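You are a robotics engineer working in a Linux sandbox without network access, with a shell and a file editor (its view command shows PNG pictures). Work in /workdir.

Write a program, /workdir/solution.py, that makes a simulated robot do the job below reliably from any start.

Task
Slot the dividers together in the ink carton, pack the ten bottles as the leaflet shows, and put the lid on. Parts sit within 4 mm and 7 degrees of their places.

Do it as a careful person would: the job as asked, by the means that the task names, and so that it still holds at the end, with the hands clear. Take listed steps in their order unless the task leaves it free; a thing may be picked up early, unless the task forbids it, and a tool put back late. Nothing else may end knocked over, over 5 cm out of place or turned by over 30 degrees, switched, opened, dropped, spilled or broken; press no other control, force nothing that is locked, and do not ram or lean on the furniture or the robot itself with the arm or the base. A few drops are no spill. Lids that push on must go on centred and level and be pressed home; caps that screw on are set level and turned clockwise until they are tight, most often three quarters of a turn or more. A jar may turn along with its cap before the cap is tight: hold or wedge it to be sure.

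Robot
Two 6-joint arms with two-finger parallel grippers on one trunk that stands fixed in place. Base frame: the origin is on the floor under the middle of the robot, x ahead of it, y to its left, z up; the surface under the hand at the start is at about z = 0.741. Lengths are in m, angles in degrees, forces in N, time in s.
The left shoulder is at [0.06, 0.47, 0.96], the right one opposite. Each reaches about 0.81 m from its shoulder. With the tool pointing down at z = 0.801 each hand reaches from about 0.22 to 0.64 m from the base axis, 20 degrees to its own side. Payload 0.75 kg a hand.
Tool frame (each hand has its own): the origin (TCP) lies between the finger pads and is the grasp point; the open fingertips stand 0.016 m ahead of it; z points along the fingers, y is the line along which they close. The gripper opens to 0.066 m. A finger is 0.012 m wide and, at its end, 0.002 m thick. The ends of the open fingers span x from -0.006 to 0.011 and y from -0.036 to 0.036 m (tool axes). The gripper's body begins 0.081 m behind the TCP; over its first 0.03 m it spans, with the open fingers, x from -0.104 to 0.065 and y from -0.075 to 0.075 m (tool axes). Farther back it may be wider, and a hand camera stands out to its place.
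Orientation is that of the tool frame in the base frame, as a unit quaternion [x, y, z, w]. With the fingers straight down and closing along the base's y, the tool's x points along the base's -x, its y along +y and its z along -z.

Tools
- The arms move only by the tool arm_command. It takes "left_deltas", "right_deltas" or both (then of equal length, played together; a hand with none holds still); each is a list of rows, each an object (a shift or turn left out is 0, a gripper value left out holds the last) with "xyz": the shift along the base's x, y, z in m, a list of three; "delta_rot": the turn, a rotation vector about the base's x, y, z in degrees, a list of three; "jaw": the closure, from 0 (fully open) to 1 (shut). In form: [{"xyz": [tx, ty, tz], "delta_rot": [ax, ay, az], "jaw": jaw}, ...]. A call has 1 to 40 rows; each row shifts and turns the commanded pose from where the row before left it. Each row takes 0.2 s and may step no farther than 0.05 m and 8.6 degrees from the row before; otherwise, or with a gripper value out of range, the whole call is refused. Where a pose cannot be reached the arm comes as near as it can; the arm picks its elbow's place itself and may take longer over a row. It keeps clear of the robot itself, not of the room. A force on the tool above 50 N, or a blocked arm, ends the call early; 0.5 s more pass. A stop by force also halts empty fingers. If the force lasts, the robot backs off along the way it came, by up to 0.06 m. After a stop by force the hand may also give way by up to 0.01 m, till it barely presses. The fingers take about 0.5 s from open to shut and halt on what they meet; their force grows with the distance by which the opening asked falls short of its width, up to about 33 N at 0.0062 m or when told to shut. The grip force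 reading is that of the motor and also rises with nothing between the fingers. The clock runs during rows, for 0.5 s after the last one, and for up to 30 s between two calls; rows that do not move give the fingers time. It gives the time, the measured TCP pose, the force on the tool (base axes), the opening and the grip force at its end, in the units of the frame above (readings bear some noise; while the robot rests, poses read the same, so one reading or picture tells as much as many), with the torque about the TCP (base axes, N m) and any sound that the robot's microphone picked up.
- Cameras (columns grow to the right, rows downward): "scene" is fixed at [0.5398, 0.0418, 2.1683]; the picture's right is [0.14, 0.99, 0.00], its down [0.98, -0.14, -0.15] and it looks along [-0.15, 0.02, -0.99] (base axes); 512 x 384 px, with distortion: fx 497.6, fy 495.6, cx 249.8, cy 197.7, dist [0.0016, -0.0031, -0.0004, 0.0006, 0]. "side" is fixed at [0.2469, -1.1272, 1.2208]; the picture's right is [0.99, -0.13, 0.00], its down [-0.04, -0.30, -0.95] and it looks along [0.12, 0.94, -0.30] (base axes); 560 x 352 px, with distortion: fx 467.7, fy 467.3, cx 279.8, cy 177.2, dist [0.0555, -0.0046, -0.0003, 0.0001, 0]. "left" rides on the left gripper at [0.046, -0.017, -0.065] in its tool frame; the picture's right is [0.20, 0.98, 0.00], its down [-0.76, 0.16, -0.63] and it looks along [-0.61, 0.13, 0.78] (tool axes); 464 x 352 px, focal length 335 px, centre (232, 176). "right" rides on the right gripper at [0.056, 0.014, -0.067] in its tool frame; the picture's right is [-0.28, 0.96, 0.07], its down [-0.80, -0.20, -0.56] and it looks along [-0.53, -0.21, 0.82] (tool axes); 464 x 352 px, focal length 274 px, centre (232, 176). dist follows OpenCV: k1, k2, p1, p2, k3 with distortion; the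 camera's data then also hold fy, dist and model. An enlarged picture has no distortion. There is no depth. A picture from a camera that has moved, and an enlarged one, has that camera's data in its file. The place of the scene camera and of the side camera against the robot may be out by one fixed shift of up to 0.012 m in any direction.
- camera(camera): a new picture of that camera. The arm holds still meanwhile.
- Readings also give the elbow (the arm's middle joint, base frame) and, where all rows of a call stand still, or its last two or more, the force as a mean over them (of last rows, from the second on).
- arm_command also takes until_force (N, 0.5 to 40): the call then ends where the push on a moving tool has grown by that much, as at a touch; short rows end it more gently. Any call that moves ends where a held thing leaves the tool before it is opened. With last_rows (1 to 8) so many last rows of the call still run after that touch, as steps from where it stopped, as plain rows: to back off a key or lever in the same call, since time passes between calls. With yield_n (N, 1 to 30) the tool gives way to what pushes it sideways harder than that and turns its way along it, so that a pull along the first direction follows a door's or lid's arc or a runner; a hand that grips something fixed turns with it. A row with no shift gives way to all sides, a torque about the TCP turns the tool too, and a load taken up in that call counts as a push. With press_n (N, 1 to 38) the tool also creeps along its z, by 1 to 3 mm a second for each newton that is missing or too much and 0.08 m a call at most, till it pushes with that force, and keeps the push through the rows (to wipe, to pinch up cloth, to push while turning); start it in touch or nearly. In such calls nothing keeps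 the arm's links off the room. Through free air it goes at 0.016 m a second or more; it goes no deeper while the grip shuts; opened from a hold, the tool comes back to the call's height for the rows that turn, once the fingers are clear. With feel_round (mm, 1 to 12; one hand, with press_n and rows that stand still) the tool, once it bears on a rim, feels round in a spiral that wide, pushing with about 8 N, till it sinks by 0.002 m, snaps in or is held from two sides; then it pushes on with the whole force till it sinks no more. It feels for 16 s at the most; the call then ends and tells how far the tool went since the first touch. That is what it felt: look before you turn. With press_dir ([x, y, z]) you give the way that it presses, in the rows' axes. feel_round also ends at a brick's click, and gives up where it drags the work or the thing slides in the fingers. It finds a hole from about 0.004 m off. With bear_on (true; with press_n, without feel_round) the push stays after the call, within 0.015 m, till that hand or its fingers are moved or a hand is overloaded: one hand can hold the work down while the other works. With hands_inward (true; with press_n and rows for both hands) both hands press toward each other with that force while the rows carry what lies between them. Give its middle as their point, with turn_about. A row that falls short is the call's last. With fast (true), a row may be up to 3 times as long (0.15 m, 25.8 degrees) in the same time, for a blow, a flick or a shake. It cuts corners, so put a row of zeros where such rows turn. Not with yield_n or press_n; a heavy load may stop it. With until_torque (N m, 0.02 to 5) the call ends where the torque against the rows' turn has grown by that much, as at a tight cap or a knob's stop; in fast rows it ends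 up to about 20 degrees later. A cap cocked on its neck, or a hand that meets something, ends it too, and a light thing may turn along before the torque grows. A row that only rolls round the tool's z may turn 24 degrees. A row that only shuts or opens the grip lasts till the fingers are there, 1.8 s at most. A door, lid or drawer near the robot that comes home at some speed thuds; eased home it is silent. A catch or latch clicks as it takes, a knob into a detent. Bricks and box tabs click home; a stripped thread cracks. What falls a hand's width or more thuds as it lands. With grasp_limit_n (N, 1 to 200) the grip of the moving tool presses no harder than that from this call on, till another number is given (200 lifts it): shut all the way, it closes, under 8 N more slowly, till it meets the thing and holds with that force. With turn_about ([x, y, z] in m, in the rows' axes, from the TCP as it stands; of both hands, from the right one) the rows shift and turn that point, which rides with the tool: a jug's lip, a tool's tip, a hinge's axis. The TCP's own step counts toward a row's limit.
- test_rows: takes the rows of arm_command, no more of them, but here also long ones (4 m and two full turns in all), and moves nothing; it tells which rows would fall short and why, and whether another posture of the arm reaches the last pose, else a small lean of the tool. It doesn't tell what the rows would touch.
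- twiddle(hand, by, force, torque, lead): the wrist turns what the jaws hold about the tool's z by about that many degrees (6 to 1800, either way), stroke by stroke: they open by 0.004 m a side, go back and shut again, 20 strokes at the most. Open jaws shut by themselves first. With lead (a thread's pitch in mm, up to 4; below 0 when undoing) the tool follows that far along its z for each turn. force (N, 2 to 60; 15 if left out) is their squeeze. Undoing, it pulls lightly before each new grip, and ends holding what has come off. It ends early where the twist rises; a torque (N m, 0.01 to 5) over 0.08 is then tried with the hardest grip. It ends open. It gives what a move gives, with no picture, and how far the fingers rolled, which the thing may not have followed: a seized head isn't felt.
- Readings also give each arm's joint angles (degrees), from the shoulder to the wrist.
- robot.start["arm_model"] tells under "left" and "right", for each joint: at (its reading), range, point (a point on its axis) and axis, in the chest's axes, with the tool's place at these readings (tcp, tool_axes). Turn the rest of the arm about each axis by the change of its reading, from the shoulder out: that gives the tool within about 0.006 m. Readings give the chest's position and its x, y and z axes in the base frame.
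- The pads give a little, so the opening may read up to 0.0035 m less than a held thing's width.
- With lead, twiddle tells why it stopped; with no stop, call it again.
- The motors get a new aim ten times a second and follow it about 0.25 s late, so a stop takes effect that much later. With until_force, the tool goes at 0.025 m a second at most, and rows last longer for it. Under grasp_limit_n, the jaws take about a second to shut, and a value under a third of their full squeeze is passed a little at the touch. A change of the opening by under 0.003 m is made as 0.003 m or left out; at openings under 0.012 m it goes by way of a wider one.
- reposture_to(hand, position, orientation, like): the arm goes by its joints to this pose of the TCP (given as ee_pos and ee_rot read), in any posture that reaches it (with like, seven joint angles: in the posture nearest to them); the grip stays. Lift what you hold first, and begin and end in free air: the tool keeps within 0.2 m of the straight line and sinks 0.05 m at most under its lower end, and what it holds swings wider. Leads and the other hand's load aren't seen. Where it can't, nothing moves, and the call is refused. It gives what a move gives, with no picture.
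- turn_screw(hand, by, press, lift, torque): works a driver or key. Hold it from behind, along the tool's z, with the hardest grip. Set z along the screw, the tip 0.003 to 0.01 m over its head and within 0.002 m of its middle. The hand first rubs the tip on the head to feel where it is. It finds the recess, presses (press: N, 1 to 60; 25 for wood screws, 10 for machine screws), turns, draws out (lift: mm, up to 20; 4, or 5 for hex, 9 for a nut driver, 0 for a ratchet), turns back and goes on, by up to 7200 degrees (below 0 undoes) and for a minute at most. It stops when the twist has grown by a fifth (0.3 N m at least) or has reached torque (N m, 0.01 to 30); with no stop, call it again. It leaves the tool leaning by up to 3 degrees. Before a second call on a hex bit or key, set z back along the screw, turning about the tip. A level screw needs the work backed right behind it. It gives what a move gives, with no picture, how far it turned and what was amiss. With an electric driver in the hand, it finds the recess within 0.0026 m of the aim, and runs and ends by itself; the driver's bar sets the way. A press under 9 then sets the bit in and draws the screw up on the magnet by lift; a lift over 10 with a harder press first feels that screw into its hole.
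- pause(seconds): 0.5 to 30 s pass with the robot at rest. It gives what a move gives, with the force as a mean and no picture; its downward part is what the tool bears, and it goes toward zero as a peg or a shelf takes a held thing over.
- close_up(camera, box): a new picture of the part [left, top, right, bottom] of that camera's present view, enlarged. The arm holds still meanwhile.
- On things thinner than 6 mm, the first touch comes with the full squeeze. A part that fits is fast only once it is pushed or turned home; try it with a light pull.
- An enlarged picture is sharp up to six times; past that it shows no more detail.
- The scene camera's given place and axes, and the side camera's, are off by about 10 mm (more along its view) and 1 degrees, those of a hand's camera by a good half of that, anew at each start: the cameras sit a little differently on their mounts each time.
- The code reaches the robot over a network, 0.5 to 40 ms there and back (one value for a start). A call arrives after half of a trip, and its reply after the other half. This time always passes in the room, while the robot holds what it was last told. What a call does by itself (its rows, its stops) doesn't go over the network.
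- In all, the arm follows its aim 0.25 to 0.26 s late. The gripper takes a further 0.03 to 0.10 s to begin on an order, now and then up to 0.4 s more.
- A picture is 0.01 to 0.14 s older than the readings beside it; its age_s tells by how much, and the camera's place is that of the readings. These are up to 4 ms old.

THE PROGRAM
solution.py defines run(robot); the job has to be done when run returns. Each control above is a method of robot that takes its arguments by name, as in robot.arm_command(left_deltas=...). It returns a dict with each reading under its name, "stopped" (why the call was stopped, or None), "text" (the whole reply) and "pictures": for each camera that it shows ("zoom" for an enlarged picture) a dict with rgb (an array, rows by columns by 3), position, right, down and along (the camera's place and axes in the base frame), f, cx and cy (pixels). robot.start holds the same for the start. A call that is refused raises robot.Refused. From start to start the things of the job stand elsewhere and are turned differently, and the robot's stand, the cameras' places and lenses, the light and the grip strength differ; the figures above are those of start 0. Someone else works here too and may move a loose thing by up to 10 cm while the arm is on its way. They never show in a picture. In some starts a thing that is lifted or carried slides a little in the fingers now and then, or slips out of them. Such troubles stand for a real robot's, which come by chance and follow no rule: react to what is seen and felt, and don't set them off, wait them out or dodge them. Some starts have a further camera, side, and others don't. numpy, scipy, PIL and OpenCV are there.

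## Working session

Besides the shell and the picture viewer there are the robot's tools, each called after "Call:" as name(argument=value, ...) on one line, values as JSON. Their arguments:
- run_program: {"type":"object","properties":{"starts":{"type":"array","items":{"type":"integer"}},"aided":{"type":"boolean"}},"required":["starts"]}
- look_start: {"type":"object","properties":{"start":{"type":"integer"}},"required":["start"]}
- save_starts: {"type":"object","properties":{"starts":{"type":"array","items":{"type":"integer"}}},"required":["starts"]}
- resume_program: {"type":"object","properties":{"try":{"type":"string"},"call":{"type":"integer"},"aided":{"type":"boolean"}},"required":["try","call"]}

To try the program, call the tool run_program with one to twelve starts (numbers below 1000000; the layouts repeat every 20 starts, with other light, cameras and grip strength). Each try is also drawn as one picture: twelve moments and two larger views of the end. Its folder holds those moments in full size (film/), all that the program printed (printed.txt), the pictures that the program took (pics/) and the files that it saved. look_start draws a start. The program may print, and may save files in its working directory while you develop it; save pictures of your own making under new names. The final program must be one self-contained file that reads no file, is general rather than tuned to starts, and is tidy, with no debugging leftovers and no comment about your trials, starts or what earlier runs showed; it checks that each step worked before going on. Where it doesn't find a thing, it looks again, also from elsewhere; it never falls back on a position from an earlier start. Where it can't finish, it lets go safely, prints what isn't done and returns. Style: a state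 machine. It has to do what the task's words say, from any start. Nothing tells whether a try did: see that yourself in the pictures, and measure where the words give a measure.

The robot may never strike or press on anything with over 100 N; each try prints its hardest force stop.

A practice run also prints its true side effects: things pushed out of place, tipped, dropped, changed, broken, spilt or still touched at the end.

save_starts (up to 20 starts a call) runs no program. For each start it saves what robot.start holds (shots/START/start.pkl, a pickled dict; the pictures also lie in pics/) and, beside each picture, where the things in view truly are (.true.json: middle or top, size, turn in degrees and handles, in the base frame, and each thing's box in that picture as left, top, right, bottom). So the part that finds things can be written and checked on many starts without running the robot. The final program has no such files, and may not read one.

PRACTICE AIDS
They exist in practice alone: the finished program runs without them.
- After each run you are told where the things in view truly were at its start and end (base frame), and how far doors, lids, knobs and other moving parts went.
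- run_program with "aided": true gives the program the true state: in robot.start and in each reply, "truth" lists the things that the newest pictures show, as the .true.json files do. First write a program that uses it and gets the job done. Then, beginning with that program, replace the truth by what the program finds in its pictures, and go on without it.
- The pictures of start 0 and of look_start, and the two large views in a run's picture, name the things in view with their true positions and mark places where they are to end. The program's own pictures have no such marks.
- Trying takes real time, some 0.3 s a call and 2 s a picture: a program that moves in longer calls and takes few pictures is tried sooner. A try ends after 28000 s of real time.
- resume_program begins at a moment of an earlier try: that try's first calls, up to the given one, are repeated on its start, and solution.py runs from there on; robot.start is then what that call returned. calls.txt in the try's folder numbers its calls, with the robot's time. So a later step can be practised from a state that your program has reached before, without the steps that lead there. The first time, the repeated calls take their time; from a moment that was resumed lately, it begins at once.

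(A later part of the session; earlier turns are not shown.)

```bash
cd /workdir && cat runs/013_start101/log.txt | tail -90 | cut -c1-260
```

```text
      mv 49 r [350.4  15.2 811.1] off [ 0.5  1.1  0.8  0.2 -0.1  0.0] lead [ 0.2 -1.3  1.5 -0.6 -2.6  0.8] [-1  1 -1  1 -1 -1] gap 20.3 F [-5.7 -9.8  3.0]
      mv 50 r [348.7  12.2 824.5] off [ -1.2  -2.0 -10.8  -0.9   0.6   0.2] lead [ 0.3 -2.4  1.4 -0.7 -2.6  1.0] [-1 -1 -1  1  1 -1] gap 20.3 F [-1.6  0.1 -7.9]
      mv 51 r [350.7  15.7 905.0] off [  0.3   0.6 -12.0  -0.8   0.6   0.0] lead [ 0.3 -2.7  1.6 -0.8 -2.5  0.9] [-1 -1 -1  1  1 -1] gap 20.3 F [-0.3  0.5 -6.4]
51 t120 GRASP>carry 
      mv 52 r [ 345.9 -123.7  922.1] off [ 0.2  0.1  5.1  0.2 -0.4 -0.3] lead [ 0.2 -2.1  1.8 -0.5 -2.7  0.4] [-1 -1  1  1 -1 -1] gap 20.3 F [ 7.6 10.2 -1.3]
52 t122 CARRY>align 
      mv 53 r [ 345.2 -125.7  835.4] off [-0.4 -1.9  6.3  0.7 -0.4  0.5] lead [ 0.4 -0.7  0.9 -0.9 -2.4  1.3] [-1  1  1  1 -1 -1] gap 20.3 F [2.0 2.2 3.7]
    see 54 red bottle q0.88 n137 [ 0.6  0.2  0.4 -0.1 -0.1 -0.0] sd [0.2 0.2 0.3 0.2 0.3 0.5] 
      mv 55 r [ 345.6 -124.6  816.5] off [-0.2 -0.3  0.9  0.1 -0.0 -0.4] lead [ 0.4 -0.5  0.7 -0.8 -2.4  0.8] [-1  1 -1  1 -1  1] gap 20.3 F [-6.4 -8.2  2.5]
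55 t125 ALIGN>lower est [-0.2 -0.1  5.9  0.1 -0.0 -0.4]
      mv 56 r [ 345.8 -123.4  810.8] off [ 0.0  0.9  1.2  0.2 -0.1  0.0] lead [ 0.3 -0.4  0.7 -0.9 -2.3  0.8] [-1  1 -1  1 -1 -1] gap 20.3 F [-5.4 -6.9  5.7]
56 t126 LOWER>release est [ 0.2  1.2  0.2  0.2 -0.1  0.0]
      mv 57 r [ 346.5 -123.2  810.1] off [ 0.7  1.2  0.5  0.2 -0.2  0.2] lead [ 0.3 -0.5  0.8 -0.8 -2.1  0.9] [-1  1 -1  1 -1 -1] gap 36.4 F [-3.1 -5.6  3.2]
      mv 58 r [ 342.4 -129.1  832.4] off [-1.5 -1.4 -7.3 -0.8  0.8  0.2] lead [ 0.4 -1.6  0.9 -1.0 -2.6  1.1] [-1 -1  1 -1  1 -1] gap 36.4 F [ 2.8  3.5 -5.9]
      mv 59 r [ 340.8 -133.2  873.3] off [ 1.4  1.5  1.4  0.4 -0.5  0.0] lead [ 0.4 -1.5  0.9 -0.9 -2.1  1.0] [-1 -1 -1 -1  1  1] gap 66.1 F [-1.3 -0.1 -6.0]
59 t130 RELEASE>verify 
    see 60 red bottle q0.88 n200 [-0.4 -0.0 -0.1  0.0  0.0 -0.0] sd [0.2 0.1 0.2 0.1 0.1 2.0] 
60 t130 VERIFY>choose est [ 0.9  1.2 -0.0  0.0  0.0  0.2]
60 t130 CHOOSE>inspect left carton cost 0.5 at [489.0 111.2] -> table [350.0  60.0  90.0] q [-52.5  47.2  69.6   0.1  62.9  40.4] tilt 0
      mv 61 r [ 221.1 -681.7 1033.6] off [ 1.1 -1.7  3.6 -0.9 -0.2 -0.3] lead [ 0.1 -1.2  1.4 -0.5 -2.0  0.4] [-1 -1  1 -1  1  1] gap 66.1 F [ 5.4 -7.2  2.6]
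      mv 62 l [459.9 145.1 853.2] off [-1.5  2.0 -3.1  0.3  0.2  0.3] lead [ 0.1 -0.3 -0.5 -0.0 -0.4  0.1] [-1  1 -1 -1 -1 -1] gap 66.1 F [-10.1   9.4   1.4]
    see 63 carton q0.93 n256 [-0.1  0.0  0.2 -0.0  0.0  0.0] sd [0.3 0.1 0.2 0.1 0.1 0.1] 
    see 63 blue bottle q0.85 n100 [-0.1 -0.2 -0.0 -0.0  0.0 -0.0] sd [ 0.1  0.1  0.2  0.1  0.1 30.0] 
63 t142 INSPECT>grasp 
      mv 64 l [462.7 142.9 832.8] off [ 1.3 -0.4  1.5 -0.0 -0.2 -0.2] lead [ 0.1 -0.3 -0.2 -0.2 -0.5 -0.1] [-1  1  1 -1 -1  1] gap 20.3 F [ 2.3 -3.2  3.7]
      mv 65 l [460.8 143.9 812.4] off [-0.6  0.6 -1.0  0.2  0.1  0.2] lead [ 0.1 -0.4 -0.3 -0.3 -0.6  0.2] [-1  1  1 -1 -1 -1] gap 20.3 F [ 3.1 -3.1  4.9]
      mv 66 l [461.6 143.5 790.8] off [ 0.2  0.2 -0.5  0.2  0.1  0.0] lead [ 0.1 -0.6 -0.1 -0.4 -0.8  0.3] [-1  1  1 -1 -1  1] gap 20.3 F [ 2.8 -2.3  3.3]
      mv 67 l [461.4 141.7 787.2] off [-0.0 -1.6  0.9 -0.5 -0.1 -0.4] lead [ 0.1 -0.4 -0.2 -0.0 -0.4 -0.3] [-1  1  1 -1 -1  1] gap 20.3 F [ 3.6 -3.0  5.2]
      mv 68 l [460.0 146.0 784.6] off [-1.4  3.0 -2.6  0.4  0.2 -0.1] lead [ 0.0 -0.4 -0.8 -0.2 -0.2 -0.4] [ 1  1  1  1  1 -1] gap 20.3 F [-2.9  1.4  2.4]
      mv 69 l [462.5 144.2 785.6] off [1.6 0.2 0.7 0.1 0.1 0.3] lead [-0.1 -0.6 -0.3 -0.3 -0.7 -0.2] [-1  1 -1 -1 -1 -1] gap 20.3 F [-10.4  10.0   2.9]
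      mv 70 l [462.2 142.9 785.6] off [ 0.6 -0.6 -0.0 -0.0 -0.1  0.1] lead [-0.1 -0.7 -0.1 -0.3 -0.7 -0.0] [-1  1 -1 -1  1  1] gap 20.3 F [-7.1  6.3  2.8]
      mv 71 l [461.8 142.4 785.6] off [-0.4 -0.5  0.0  0.0 -0.0  0.0] lead [ 0.0 -0.7 -0.1 -0.3 -0.7  0.0] [-1  1 -1 -1  1  1] gap 2.1 F [-8.0  6.7  1.6]
      mv 72 l [459.0 144.4 801.6] off [-3.2  1.5 -9.0  0.6  0.7 -0.1] lead [ 0.0 -1.5 -0.5 -0.3 -0.4 -0.0] [-1 -1 -1 -1  1  1] gap 2.1 F [-2.9  2.9 -7.5]
      mv 73 l [459.4 143.3 884.8] off [-2.0 -0.0 -7.6  0.7  0.7 -0.2] lead [ 0.1 -1.5 -0.1 -0.3 -0.8 -0.1] [-1 -1 -1 -1  1  1] gap 2.1 F [-1.0  2.1 -6.3]
73 t152 GRASP>carry 
      mv 74 l [393.0  57.7 899.2] off [ 0.9  0.0  7.5 -0.9  0.0  0.4] lead [-0.2 -0.7 -0.1  0.3 -1.0 -0.1] [-1  1 -1 -1  1  1] gap 2.1 F [-11.6  15.0  -2.1]
74 t156 CARRY>align 
      mv 75 l [393.3  56.3 804.3] off [ 1.2 -1.4  0.6 -0.5 -0.3 -0.3] lead [-0.3 -0.6 -0.2  0.4 -0.4 -0.5] [-1  1  1  1 -1  1] gap 2.1 F [ 3.0 -4.2  4.8]
    see 76 carton q0.96 n32 [-0.0  0.1 -0.8 -0.1  0.1 -0.0] sd [1.1 0.3 1.4 0.4 1.4 0.3] 
      mv 77 l [392.0  58.3 790.8] off [-0.3  0.7 -0.6  0.3 -0.1 -0.3] lead [-0.2 -0.6 -0.3  0.1 -0.4 -0.5] [-1  1  1  1 -1 -1] gap 2.1 F [ 3.1 -3.2  3.5]
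77 t160 ALIGN>lower est [-0.1  1.2  4.3  0.3 -0.1 -0.3]
      mv 78 l [390.3  57.7 785.9] off [-2.0  0.1  0.5  0.1  0.3 -0.0] lead [-0.1 -0.5 -0.4  0.2 -0.6 -0.5] [ 1  1  1 -1 -1 -1] gap 2.1 F [ 1.0 -1.8  3.5]
78 t161 LOWER>release est [-2.3  0.2 -0.3  0.1  0.3 -0.0]
      mv 79 l [390.0  57.4 785.9] off [-2.3 -0.2  0.5 -0.0  0.3  0.0] lead [-0.1 -0.4 -0.5  0.3 -0.5 -0.5] [ 1  1  1 -1 -1 -1] gap 19.9 F [-1.1  1.8 -1.0]
      mv 80 l [388.0  59.6 807.2] off [-2.2  2.2 -8.7  0.9  0.7  0.4] lead [-0.1 -1.6 -0.2  0.1 -0.7 -0.1] [ 1 -1 -1 -1  1 -1] gap 19.9 F [ 0.7  0.0 -7.3]
      mv 81 l [388.0  58.6 846.1] off [-0.9 -0.3 -1.0  0.0  0.3  0.0] lead [-0.1 -1.8 -0.1  0.3 -0.8 -0.1] [ 1 -1 -1 -1  1 -1] gap 65.5 F [-2.1  2.6 -6.8]
81 t165 RELEASE>verify 
    see 82 carton q0.90 n284 [ 0.4 -0.5 -0.1 -0.0 -0.0 -0.0] sd [0.3 0.1 0.2 0.1 0.1 0.1] 
82 t165 VERIFY>choose est [-2.2  0.0 -0.0  0.0  0.0 -0.0]
82 t165 CHOOSE>inspect left long divider cost 0.5 at [500.6 360.0] -> seat [  0.0   0.0 180.0] q [-56.4  42.6  79.0   0.1  58.1  36.4] tilt 0
      mv 83 l [502.6 357.1 864.7] off [ 2.2 -0.3  5.3 -0.0 -0.6 -0.2] lead [-0.1 -1.3  0.3  0.1 -1.1 -0.2] [ 1 -1  1  1 -1  1] gap 65.5 F [14.6 -4.7 -2.2]
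    see 84 long divider q0.74 n437 [ 0.1  0.0 -0.1 -0.0 -0.0  0.0] sd [0.3 0.1 0.3 0.1 0.1 0.1] 
    see 84 rack q0.78 n98 [-0.0  0.0  0.0  0.0 -0.0  0.0] sd [0.1 0.1 0.2 0.1 0.1 0.1] 
    see 84 short divider q0.96 n151 [ 0.0  0.1 -0.0  0.1  0.0 -0.0] sd [0.2 0.2 0.2 0.2 0.2 0.1] 
    see 84 lid q0.80 n168 [ 0.0  0.2 -0.0  0.0 -0.0  0.1] sd [0.1 0.2 0.3 0.1 0.1 0.1] 
    see 84 short divider q0.98 n96 [ 0.1  0.1 -0.0  0.1 -0.0 -0.0] sd [0.2 0.1 0.2 0.2 0.1 0.1] 
    see 84 short divider q0.99 n32 [ 0.1  0.0  0.0  0.0  0.0 -0.0] sd [0.1 0.1 0.3 0.2 0.2 0.1] 
84 t168 INSPECT>grasp 
      mv 85 l [501.5 357.1 840.1] off [ 1.0 -0.4  5.7 -0.2 -0.8 -0.0] lead [-0.1 -0.5  0.1  0.1 -1.0 -0.2] [ 1  1  1 -1 -1 -1] gap 22.4 F [ 3.5 -1.2  5.1]
      mv 86 l [499.5 357.3 816.9] off [-1.0 -0.2  0.5 -0.3 -0.1  0.1] lead [-0.1 -0.2 -0.3  0.4 -0.7 -0.3] [ 1  1  1 -1 -1 -1] gap 22.4 F [ 3.3 -1.7  4.4]
      mv 87 l [500.8 358.3 793.9] off [ 0.3  0.9 -0.5  0.1  0.0  0.1] lead [-0.2 -0.3 -0.2  0.2 -0.6 -0.2] [ 1  1  1  1 -1 -1] gap 22.4 F [ 3.4 -0.3  4.0]
      mv 88 l [498.4 358.3 788.1] off [-2.1  0.8 -1.3  0.3  0.7 -0.1] lead [-0.2 -0.5 -0.2  0.1 -1.2 -0.2] [-1  1  1 -1 -1  1] gap 22.4 F [-3.7  1.6  3.0]
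      mv 89 l [499.6 357.8 788.0] off [-0.5  0.2 -0.2  0.1  0.1 -0.2] lead [-0.1 -0.5 -0.2  0.0 -1.3 -0.3] [-1  1  1 -1 -1 -1] gap 22.4 F [-2.9  2.0  4.2]
      mv 90 l [499.8 356.9 787.7] off [ 0.2 -0.9 -0.3 -0.3 -0.0 -0.0] lead [-0.1 -0.5 -0.2  0.3 -1.1 -0.5] [-1  1  1 -1 -1 -1] gap 1.8 F [0.4 0.0 4.6]
      mv 91 l [499.0 356.3 808.4] off [-0.6 -1.5 -4.6 -0.3  0.3  0.1] lead [-0.1 -1.1 -0.2  0.4 -0.9 -0.4] [-1 -1 -1 -1  1 -1] gap 1.8 F [-1.9  1.1 -7.1]
      mv 92 l [503.1 355.3 891.4] off [ 2.6 -2.1 -4.0 -0.1  0.4 -0.1] lead [-0.1 -1.5  0.6  0.3 -1.4 -0.5] [-1 -1 -1 -1  1 -1] gap 1.8 F [-2.1  0.3 -7.4]
92 t176 GRASP>carry 
      mv 93 l [348.7  57.2 890.4] off [ 0.9  0.5  4.3 -0.6 -0.3  0.2] lead [-0.2 -0.8  0.2  0.4 -1.1 -0.5] [-1  1 -1 -1  1 -1] gap 1.8 F [-8.2 14.1 -0.8]
93 t179 CARRY>align 
      mv 94 l [346.5  56.5 860.7] off [-1.3 -0.2  2.1 -0.3 -0.3  0.3] lead [-0.0 -0.2 -0.4  0.3 -0.6  0.0] [-1  1  1 -1 -1 -1] gap 1.8 F [ 2.5 -3.2  4.7]
    see 95 long divider q0.69 n145 [ 0.1  0.0 -0.8  0.1  0.5 -0.0] sd [0.7 0.1 1.5 0.2 0.7 0.2] 
    see 95 carton q0.94 n193 [-0.0  0.1 -0.1  0.0 -0.0  0.1] sd [0.7 0.1 0.2 0.1 0.1 0.1] 
      mv 96 l [347.6  57.3 845.3] off [-0.3  0.1 -1.0  0.3  0.1 -0.4] lead [ 0.0 -0.4 -0.2  0.2 -0.8 -0.3] [ 1  1  1 -1 -1  1] gap 1.8 F [ 1.1 -2.5  4.3]
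      mv 97 l [348.3  56.9 844.5] off [ 0.4 -0.2 -0.8 -0.1  0.1  0.1] lead [-0.0 -0.6 -0.1  0.3 -0.8 -0.4] [ 1  1  1 -1 -1 -1] gap 1.8 F [-0.4  1.1  4.1]
97 t183 ALIGN>lower est [-0.2 -0.2 60.7  0.1 -0.1 -0.0] true-est [0.3 0.3 1.1] tilt 1
      mv 98 l [349.0  56.8 834.6] off [ 1.1 -0.4  1.3 -0.0 -0.0  0.1] lead [-0.1 -0.6  0.2  0.2 -1.0 -0.3] [ 1  1  1 -1 -1 -1] gap 1.8 F [ 1.9 -3.8  3.9]
      mv 99 l [348.9  56.7 818.0] off [ 0.9 -0.5  1.7  0.1  0.0  0.1] lead [-0.1 -0.6  0.3  0.2 -1.2 -0.2] [ 1  1  1 -1 -1 -1] gap 1.8 F [ 2.7 -4.0  3.4]
      mv 100 l [349.1  56.3 796.3] off [ 1.2 -0.9  0.5  0.1  0.0  0.2] lead [-0.1 -0.8  0.4  0.2 -1.1 -0.2] [ 1  1  1 -1 -1 -1] gap 1.8 F [ 2.3 -3.9  4.0]
      mv 101 l [348.8  56.6 784.8] off [ 0.9 -0.6  1.9  0.2  0.1  0.2] lead [-0.1 -0.6  0.4  0.2 -1.4 -0.2] [ 1  1  1 -1 -1 -1] gap 1.8 F [ 2.7 -2.5  5.1]
      mv 102 l [349.1  56.6 784.7] off [ 1.2 -0.6  3.8 -0.0 -0.1  0.2] lead [-0.1 -0.3  0.3  0.2 -1.3 -0.2] [ 1  1  1 -1 -1 -1] gap 1.8 F [ 2.1 -3.6  6.3]
      mv 103 l [349.4  56.2 783.8] off [ 1.5 -1.0  5.9 -0.0 -0.2  0.1] lead [-0.1 -0.1  0.3  0.1 -1.5 -0.2] [ 1  1  1 -1 -1 -1] gap 1.8 F [ 1.1 -0.9  9.7]
103 t189 LOWER>release est [-1.0 -1.7 -0.1 -0.2  0.0  0.1] true-est [0.0 0.6 0.9] tilt 0
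      mv 104 l [349.4  56.2 783.8] off [ 1.5 -1.0  5.9 -0.1 -0.1  0.2] lead [-0.1 -0.1  0.3  0.2 -1.5 -0.2] [ 1  1  1 -1 -1 -1] gap 21.7 F [ 5.0 -7.8  0.2]
      mv 105 l [348.1  58.1 804.3] off [-1.3  1.6 -9.4  1.0  0.7  0.3] lead [-0.0 -1.9  0.3  0.3 -1.1 -0.1] [ 1 -1 -1 -1  1 -1] gap 21.7 F [-1.4  2.3 -7.6]
      mv 106 l [347.6  58.3 845.7] off [-1.1  0.4  1.3 -0.3 -0.1 -0.2] lead [ 0.0 -1.4 -0.3  0.4 -0.7 -0.3] [ 1 -1 -1 -1  1 -1] gap 66.1 F [-1.4  2.1 -6.7]
106 t193 RELEASE>verify 
    see 107 carton q0.88 n394 [-0.6 -0.3 -0.1  0.0  0.0  0.0] sd [0.3 0.1 0.2 0.1 0.1 0.1] 
    see 107 long divider q0.13 n388 [ 0.0 -0.0  0.0  0.0 -0.0  0.0] sd [1.0 1.0 1.5 1.0 1.0 0.7] FAIL
PRINT 107 Setback: the long divider is not where it was put.
107 t193 RECOVER>None 
```

```bash
cd /workdir && cat src/10_base* src/20_shapes*
```

```text
"""Packs the ink carton: slots the dividers together, puts in the ten bottles, fits the lid.

The parts fit to about a millimetre, while the arms and cameras are off by far more. So every
picture is matched against the outlines of the parts, and the matches feed one Kalman filter that
holds the parts' poses together with the errors of the cameras and the joints. A state machine
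(class Job) works from that estimate and checks each step by sight and by feel.

Lengths are in metres and angles in radians; the shapes of the parts are written in millimetres.
A pose is a 4 x 4 matrix.
"""
import itertools
from collections import namedtuple

import cv2
import numpy as np
from numpy.linalg import inv, norm
from scipy.spatial.transform import Rotation

MM = 1e-3
DEG = np.pi / 180


# ------------------------------------------------------------------------------------ geometry

def shift(x=0.0, y=0.0, z=0.0):
    """A pure shift; arrays give a stack of poses."""
    offset = np.stack(np.broadcast_arrays(x, y, z), axis=-1)
    pose = np.tile(np.eye(4), offset.shape[:-1] + (1, 1))
    pose[..., :3, 3] = offset
    return pose


def turn(axis, angle):
    """A pure turn about "x", "y" or "z"; an array gives a stack of poses."""
    i, j = {"x": (1, 2), "y": (2, 0), "z": (0, 1)}[axis]
    pose = shift(np.zeros(np.shape(angle)))
    pose[..., i, i] = pose[..., j, j] = np.cos(angle)
    pose[..., j, i] = np.sin(angle)
    pose[..., i, j] = -np.sin(angle)
    return pose


def stretch(scale):
    return np.eye(4) * np.where(np.arange(4) < 3, np.asarray(scale)[..., None, None], 1)


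def to_pose(step):
    """The pose of a step: a shift and a rotation vector."""
    step = np.asarray(step, float)
    pose = shift(step[..., 0], step[..., 1], step[..., 2])
    pose[..., :3, :3] = Rotation.from_rotvec(step[..., 3:6]).as_matrix()
    return pose


def to_step(pose):
    return np.r_[pose[:3, 3], Rotation.from_matrix(pose[:3, :3]).as_rotvec()]


def step_between(start, end):
    """The shift and rotation vector, in the base's axes, that lead from one pose to another."""
    return np.r_[end[:3, 3] - start[:3, 3], to_step(end @ inv(start))[3:]]


def carry(pose, points):
    """Points (n, 3) of a frame, as seen from outside it."""
    return points @ np.swapaxes(pose[..., :3, :3], -1, -2) + pose[..., None, :3, 3]


def raised(pose, height):
    return shift(z=height) @ pose


def yaw_of(pose):
    return np.arctan2(pose[..., 1, 0], pose[..., 0, 0])


def tilt_of(pose):
    return np.arccos(np.clip(pose[..., 2, 2], -1, 1))


def unit(vectors):
    return vectors / np.maximum(norm(vectors, axis=-1, keepdims=True), 1e-12)


def ramp(value, zero, one):
    return np.clip((value - zero) / (one - zero), 0, 1)


def grid(*axes):
    """All combinations of the given values, as one flat array for each axis."""
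    return [values.ravel() for values in np.meshgrid(*axes, indexing="ij")]


def spread(x, y, z, roll, pitch, yaw):
    """Six sizes that go with a step, given in millimetres and degrees."""
    return np.array([x * MM, y * MM, z * MM, roll * DEG, pitch * DEG, yaw * DEG])


# ---------------------------------------------------------------------------------- kinematics

ELBOW_OFFSET, UPPER_ARM, FOREARM, HAND_LENGTH = 0.05955, 0.3, 0.3, 0.1998
SHOULDERS = {"left": shift(0.06, 0.47, 0.96), "right": shift(0.06, -0.47, 0.96)}
POINTING_DOWN = turn("y", np.pi)


def joint_frames(q):
    """The frames of the six joints and of the tool, seen from the shoulder."""
    frames = [turn("z", q[..., 0])]
    for link in (turn("y", q[..., 1]),
                 shift(ELBOW_OFFSET, 0, UPPER_ARM) @ turn("y", q[..., 2] - np.pi / 2),
                 shift(FOREARM) @ turn("x", q[..., 3]),
                 turn("y", q[..., 4]),
                 turn("x", q[..., 5]),
                 shift(HAND_LENGTH) @ turn("y", np.pi / 2)):
        frames.append(frames[-1] @ link)
    return frames


def joint_twists(frames):
    """For each joint a column: the velocity that it gives the origin, and its axis."""
    axes = np.array([frame[:3, k] for frame, k in zip(frames, (2, 1, 1, 0, 1, 0))])
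    points = np.array([frame[:3, 3] for frame in frames[:6]])
    return np.hstack([np.cross(points, axes), axes]).T


def joints_for(tool):
    """Joint angles for tool poses seen from the shoulder; NaN where out of reach."""
    x, y, z = np.moveaxis(tool[..., :3, 3] - HAND_LENGTH * tool[..., :3, 2], -1, 0)
    upper, crank = np.hypot(ELBOW_OFFSET, UPPER_ARM), np.arctan2(ELBOW_OFFSET, UPPER_ARM)
    span = np.sqrt(x * x + y * y + z * z)
    with np.errstate(invalid="ignore"):
        rise = np.arccos((upper ** 2 + span ** 2 - FOREARM ** 2) / (2 * upper * span))
        bend = np.arccos((upper ** 2 + FOREARM ** 2 - span ** 2) / (2 * upper * FOREARM))
    waist = np.arctan2(y, x)
    shoulder = np.pi / 2 - np.arctan2(z, np.hypot(x, y)) - rise - crank
    elbow = np.pi - bend + crank
    wrist = turn("y", np.pi / 2 - shoulder - elbow) @ turn("z", -waist) @ tool @ turn("y", -np.pi / 2)
    return np.stack([waist, shoulder, elbow,
                     np.arctan2(wrist[..., 1, 0], -wrist[..., 2, 0]),
                     np.arccos(np.clip(wrist[..., 0, 0], -1, 1)),
                     np.arctan2(wrist[..., 0, 1], wrist[..., 0, 2])], axis=-1)


# ------------------------------------------------------------------------------- the estimate

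class Belief:
    """A joint Gaussian estimate of everything that is only roughly known."""

    def __init__(self):
        self.mean = np.zeros(0)
        self.cov = np.zeros((0, 0))

    def add(self, sigma):
        """Adds unknowns with mean zero and returns their place in the state."""
        span = slice(len(self.mean), len(self.mean) + len(sigma))
        self.mean = np.pad(self.mean, (0, len(sigma)))
        self.cov = np.pad(self.cov, (0, len(sigma)))
        self.loosen(span, sigma)
        return span

    def loosen(self, span, sigma):
        self.cov[span, span] += np.diag(np.square(sigma))

    def reset(self, span, sigma):
        self.mean[span] = self.cov[span, :] = self.cov[:, span] = 0
        self.loosen(span, sigma)

    def absorb(self, model, info, pull):
        """Iterated Kalman update with the likelihood exp(pull . m - m . info . m / 2).

        model() gives m and its Jacobian at the present mean.
        """
        start = self.mean.copy()
        for _ in range(3):
            value, jacobian = model()
            cross = self.cov @ jacobian.T
            gain = cross @ inv(np.eye(len(value)) + info @ jacobian @ cross)
            self.mean = start + gain @ (pull + info @ (jacobian @ (self.mean - start) - value))
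        cov = self.cov - gain @ info @ cross.T
        self.cov = (cov + cov.T) / 2


class Frame:
    """A pose in the estimate: a nominal pose on a parent frame, followed by an unknown step."""

    def __init__(self, belief, parent, nominal, sigma):
        self.belief, self.parent, self.nominal = belief, parent, nominal
        self.span = belief.add(sigma)

    def put(self, parent, nominal, sigma):
        """Forgets what was known and starts afresh on this parent."""
        self.parent, self.nominal = parent, nominal
        self.belief.reset(self.span, sigma)

    def hand_over(self, parent, sigma):
        """Stays where it is, but rides with another parent from now on."""
        self.put(parent, inv(parent.pose) @ self.pose, sigma)

    def loosen(self, sigma):
        self.belief.loosen(self.span, sigma)

    @property
    def local(self):
        return self.nominal @ to_pose(self.belief.mean[self.span])

    @property
    def pose(self):
        return self.parent.pose @ self.local if self.parent else self.local

    def linearise(self):
        """The pose, and its twist in the base frame for each unknown of the estimate."""
        base, twists = (self.parent.linearise() if self.parent
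                        else (np.eye(4), np.zeros((6, len(self.belief.mean)))))
        pose, axes = base @ self.local, (base @ self.nominal)[:3, :3]
        twists[:, self.span] = np.block([[axes, np.cross(pose[:3, 3], axes.T).T],
                                         [np.zeros((3, 3)), axes]])
        return pose, twists


class ToolFrame:
    """A hand's true pose: the joint readings, each with an unknown offset, from the shoulder."""

    OFFSETS = np.array([0.8, 0.5, 0.5, 3.0, 3.0, 2.0]) * DEG

    def __init__(self, belief, shoulder):
        self.belief, self.shoulder = belief, shoulder
        self.span = belief.add(self.OFFSETS)
        self.reading = np.zeros(6)

    def frames_at(self, reading):
        shoulder = self.shoulder.pose
        return [shoulder @ frame for frame in joint_frames(reading + self.belief.mean[self.span])]

    def reading_for(self, pose):
        return joints_for(inv(self.shoulder.pose) @ pose) - self.belief.mean[self.span]

    @property
    def pose(self):
        return self.frames_at(self.reading)[-1]

    def linearise(self):
        twists, frames = self.shoulder.linearise()[1], self.frames_at(self.reading)
        twists[:, self.span] = joint_twists(frames)
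        return frames[-1], twists


def own_steps(pose, twists):
    """Twists in the base frame, written as steps of a frame at that pose."""
    back = pose[:3, :3].T
    return np.vstack([back @ (twists[:3] + np.cross(twists[3:].T, pose[:3, 3]).T), back @ twists[3:]])


def root_of(cov):
    values, vectors = np.linalg.eigh(cov)
    return vectors * np.sqrt(np.maximum(values, 0))


# -------------------------------------------------------------------------------------- shapes
# Each has its origin in the middle of its foot and its length along x.

CARTON_SIZE, WALL, FLOOR = (220.0, 90.3, 62.65), 2.85, 3.0
LID_SIZE, HANDLE_LENGTH, HANDLE_HEIGHT, HANDLE_RADIUS = (229.0, 99.15, 43.7), 78.0, 67.65, 3.85
RACK_SIZE, RACK_PITCH, RACK_FLOOR = (68.3, 172.7, 21.0), 35.3, 7.7
LONG_LENGTH, SHORT_LENGTH, CARD_THICKNESS, CARD_HEIGHT, CHAMFER = 212.7, 82.9, 2.9, 56.9, 2.95
BODY_RADIUS, BODY_HEIGHT, CAP_RADIUS, CAP_FOOT, BOTTLE_HEIGHT = 18.6, 53.9, 11.15, 65.0, 84.25
LABEL_HEIGHTS = (19.7, 47.0)
CELL_PITCH = 43.35
SLOTS = CELL_PITCH * np.array([-1.5, 1.5, -0.5, 0.5])
LEAFLET_WIDTH, LEAFLET_HEIGHT, LEAFLET_LEAN = 441.0, 319.0, 29 * DEG

INKS = ("red", "blue", "black")
EAST, NORTH, UP = np.eye(3)


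class Shape:
    """What a thing looks like and what room it takes.

    edges: points on its outlines, for exact matching. Each row holds the point, the way the edge
        runs, the normals of the two faces that meet there, whether the first of them is a top face
        that catches the light and, for the outline of a round bar, the bar's radius.
    boxes, drums: solids, for what it hides and what may hit it.
    probes: pairs of points that should both have (or not both have) a colour, for finding it.
    """

    def __init__(self):
        self.edges, self.boxes, self.drums, self.probes = np.zeros((0, 14)), [], [], []

    @property
    def extent(self):
        """No solid part is farther than this from the origin."""
        return max([norm(np.maximum(-low, high)) for low, high in self.boxes]
                   + [norm(drum[1:]) for drum in self.drums])

    def add_edge(self, points, tangent, face, other_face, lit=False, radius=0.0):
        rows = np.zeros((len(points), 14))
        rows[:, 0:3], rows[:, 3:6], rows[:, 6:9], rows[:, 9:12] = points * MM, tangent, face, other_face
        rows[:, 12], rows[:, 13] = lit, radius * MM
        self.edges = np.vstack([self.edges, rows])

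    def add_line(self, start, end, face, other_face, pitch=2.0, **kind):
        way = np.subtract(end, start)
        count = max(1, round(norm(way) / pitch))
        self.add_edge(start + np.outer((np.arange(count) + 0.5) / count, way), unit(way),
                      face, other_face, **kind)

    def add_bar(self, start, end, radius, pitch=1.0):
        for side in (-1, 1):
            self.add_line(start, end, UP, -UP, pitch, radius=side * radius)

    def add_box(self, low, high):
        self.boxes.append((np.multiply(low, MM), np.multiply(high, MM)))

    def add_probes(self, colour, weight, points, twins=None):
        pairs = np.stack([points, points if twins is None else twins]) * MM
        self.probes.append((colour, weight, pairs))


def radials(count):
    angles = np.arange(count) * 2 * np.pi / count
    return np.column_stack([np.cos(angles), np.sin(angles), np.zeros(count)])


def border(length, width, pitch):
    """Points round a level rectangle."""
    corners = np.array([[1, 1, 0], [-1, 1, 0], [-1, -1, 0], [1, -1, 0], [1, 1, 0]]) * [length, width, 0] / 2
    return np.vstack([np.linspace(a, b, max(1, round(norm(b - a) / pitch)), endpoint=False)
                      for a, b in itertools.pairwise(corners)])


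def block_shape(size, wall=None):
    """A brown block, or with a wall thickness an open box."""
    shape, half, top = Shape(), np.array([size[0], size[1], 0]) / 2, size[2] * UP
    for out in (EAST, NORTH, -EAST, -NORTH):
        along = np.cross(UP, out)
        a, b = (out - along) * half, (out + along) * half
        shape.add_line(a + top, b + top, UP, out, lit=True)
        shape.add_line(a, b, out, out, pitch=5)
        shape.add_line(b, b + top, out, along)
        if wall:
            shape.add_line(a + top + wall * (along - out), b + top - wall * (along + out), UP, -out, lit=True)
            shape.add_box(*np.sort([a, b + top - wall * out], axis=0))
    shape.add_box(-half, half + (FLOOR * UP if wall else top))
    for weight, margin in ((0.7, -8), (0.3, -40), (-1, 10)):
        points = border(size[0] + margin, size[1] + margin, 18)
        shape.add_probes("brown", weight, points, points + top)
    return shape


def lid_shape():
    shape, end, height = block_shape(LID_SIZE), HANDLE_LENGTH / 2, HANDLE_HEIGHT
    shape.add_bar((8 - end, 0, height), (end - 8, 0, height), HANDLE_RADIUS)
    shape.add_box((-end - HANDLE_RADIUS, -HANDLE_RADIUS, LID_SIZE[2]),
                  (end + HANDLE_RADIUS, HANDLE_RADIUS, height + HANDLE_RADIUS))
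    bar = np.linspace((8 - end, 0, height), (end - 8, 0, height), 7)
    shape.add_probes("brown", -0.3, bar)
    return shape


def carton_shape():
    shape = block_shape(CARTON_SIZE, WALL)
    shape.add_probes("white", -2, np.linspace((0, -35, CARTON_SIZE[2]), (0, 35, CARTON_SIZE[2]), 15))
    return shape


def divider_shape(length, slots):
    """A card with cut corners; slots are those that open upward."""
    shape, end, top, cut = Shape(), length / 2, CARD_HEIGHT, CHAMFER
    outline = [(cut - end, 0), (-end, cut), (-end, top - cut), (cut - end, top)]
    for x in sorted(slots):
        outline += [(x - 5, top), (x - 2, top - 5), (x - 2, top / 2),
                    (x + 2, top / 2), (x + 2, top - 5), (x + 5, top)]
    outline += [(end - cut, top), (end, top - cut), (end, cut), (end - cut, 0), (cut - end, 0)]
    corners = np.insert(np.array(outline, float), 1, 0, axis=1)
    normals = unit(np.cross(np.diff(corners, axis=0), NORTH))
    half = NORTH * CARD_THICKNESS / 2
    for k, (a, b) in enumerate(itertools.pairwise(corners)):
        for side in (-1, 1):
            shape.add_line(a + side * half, b + side * half, normals[k], side * NORTH,
                           pitch=1.5, lit=normals[k][2] > 0.6)
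        shape.add_line(a - half / 2, a + half / 2, normals[k], normals[k - 1], pitch=0.7)
    shape.add_box(-end * EAST - half, end * EAST + half + top * UP)
    return shape


def bottle_shape(ink):
    shape, out = Shape(), radials(64)
    around = np.cross(UP, out)
    shape.add_edge(CAP_RADIUS * out + BOTTLE_HEIGHT * UP, around, UP, out)
    shape.add_edge(BODY_RADIUS * out + BODY_HEIGHT * UP, around, -out, -out)
    for height in LABEL_HEIGHTS:
        shape.add_edge(BODY_RADIUS * out + height * UP, around, out - 0.1 * UP, out - 0.1 * UP)
    shape.add_bar((CAP_FOOT + 2) * UP, (BOTTLE_HEIGHT - 1) * UP, CAP_RADIUS, pitch=1.5)
    shape.add_bar(6 * UP, (BODY_HEIGHT - 1) * UP, BODY_RADIUS, pitch=2.0)
    shape.drums = MM * np.array([[0, BODY_HEIGHT, BODY_RADIUS], [0, BODY_HEIGHT + 5, BODY_RADIUS - 4],
                                 [CAP_FOOT, BOTTLE_HEIGHT, CAP_RADIUS]])
    out = radials(10)
    shape.add_probes(ink, 0.5, (CAP_RADIUS - 3) * out + BOTTLE_HEIGHT * UP)
    shape.add_probes(ink, 0.5, (BODY_RADIUS - 3) * out + BODY_HEIGHT * UP)
    shape.add_probes("table", -0.3, (BODY_RADIUS - 4) * out + 8 * UP)
    ring = (BODY_RADIUS + 4) * out
    shape.add_probes(ink, -1, ring + LABEL_HEIGHTS[1] * UP, (CAP_RADIUS + 5) * out + BOTTLE_HEIGHT * UP)
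    return shape


def on_leaflet(left, right, bottom, top, count=3):
    """Points of a patch of the sheet, which is measured from the middle of its lower edge."""
    across, up = grid(np.linspace(left, right, count), np.linspace(bottom, top, count))
    return np.column_stack([up * np.sin(LEAFLET_LEAN), -across, up * np.cos(LEAFLET_LEAN) + 2])


def leaflet_shape():
    shape, half = Shape(), LEAFLET_WIDTH / 2
    for low, high in itertools.pairwise(np.linspace(0, LEAFLET_HEIGHT, 13)):
        shape.add_box((low * np.sin(LEAFLET_LEAN), -half, 0), (220, half, high * np.cos(LEAFLET_LEAN)))
    blank = [(115, 210, 108, 185), (0, 210, 294, 312), (-212, -168, 8, 92), (-45, 16, 8, 80),
             (195, 214, 8, 90), (85, 125, 47, 49)]
    drawn = [(29, 182, 17, 38), (29, 182, 58, 79), (-135, -75, 35, 55), (-190, -130, 218, 232),
             (35, 70, 135, 148)]
    beside = [(-half - 7, -half - 7, 10, 300), (half + 7, half + 7, 10, 300), (-200, 200, -10, -10)]
    for colour, weight, patches in (("white", 0.5, blank), ("brown", 0.5, drawn), ("white", -0.5, drawn),
                                    ("brown", -0.5, blank), ("white", -0.2, beside)):
        shape.add_probes(colour, weight, np.vstack([on_leaflet(*patch) for patch in patches]))
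    return shape


def fingers_shape():
    """The edges of the fully open fingers that their own camera sees, in the tool frame."""
    shape = Shape()
    for side in (-1, 1):
        for line in (((-2.1, 33.33, 17.05), (8.0, 33.33, 17.05)), ((-2.1, 33.33, 17.05), (-11.69, 35.92, -10.58)),
                     ((8.0, 35.11, 17.05), (13.56, 47.16, -10.58))):
            shape.add_line(*np.multiply(line, (1, side, 1)), UP, -UP, pitch=0.7)
    return shape


OPEN_FINGERS = fingers_shape()
CARTON, LID, RACK, LEAFLET = carton_shape(), lid_shape(), block_shape(RACK_SIZE), leaflet_shape()
LONG_DIVIDER, SHORT_DIVIDER = divider_shape(LONG_LENGTH, SLOTS), divider_shape(SHORT_LENGTH, ())
BOTTLES = {ink: bottle_shape(ink) for ink in INKS}


def distance_to(shape, points):
    """How far points of the shape's own frame are from its solids; below zero inside."""
    excesses = [np.maximum(low - points, points - high) for low, high in shape.boxes]
    for low, high, radius in shape.drums:
        excesses.append(np.stack([norm(points[..., :2], axis=-1) - radius,
                                  np.maximum(low - points[..., 2], points[..., 2] - high)], axis=-1))
    return np.min([norm(np.maximum(excess, 0), axis=-1) + np.minimum(excess.max(axis=-1), 0)
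                   for excess in excesses], axis=0)


def skin_of(shape):
    """Points round the top and the foot of a shape's solids."""
    rims = [border(*(high - low)[:2], 0.008) + np.r_[(low + high)[:2] / 2, z]
            for low, high in shape.boxes for z in (low[2], high[2])]
    return np.vstack(rims + [drum[2] * radials(12) + z * UP for drum in shape.drums for z in drum[:2]])


def hidden_by(boxes, drums, eye, points, margin):
    """Which points the solids, grown by the margin, hide from the eye."""
    rays, hidden = points - eye + 1e-12, np.zeros(len(points), bool)
    for low, high in boxes:
        near, far = np.sort([(low - margin - eye) / rays, (high + margin - eye) / rays], axis=0)
        hidden |= np.maximum(near.max(axis=1), 0) < np.minimum(far.min(axis=1), 1)
    for low, high, radius in drums:
        near, far = np.sort(np.outer([low - margin - eye[2], high + margin - eye[2]], 1 / rays[:, 2]), axis=0)
        square = np.sum(rays[:, :2] ** 2, axis=1)
        nearest = -rays[:, :2] @ eye[:2] / square
        half = np.sqrt(np.maximum(nearest ** 2 - (eye[:2] @ eye[:2] - (radius + margin) ** 2) / square, 0))
        hidden |= np.maximum(near, nearest - half).clip(min=0) < np.minimum(far, nearest + half).clip(max=1)
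    return hidden


def finger_points(gap):
    """Points along the edges of the two fingers, in the tool frame: (2, n, 3)."""
    levels = np.array([17, 13, 9, 4, 0, -6, -13, -20, -29, -38, -46, -52, -58, -66, -81])
    back, front, inner, outer = (np.interp(levels, [-81, -58, -46, -29, 17], values) for values in (
        [-17, -21, -25, -18.5, -2.5], [17, 20, 22, 17.5, 8], [5, 5, 5, 4, 0], [25, 25, 25, 22, 2]))
    finger = np.vstack([np.column_stack([x, y, levels]) for x in (back, front) for y in (inner, outer)])
    finger = finger * MM + gap / 2 * NORTH
    return np.stack([finger, finger * [1, -1, 1]])
```

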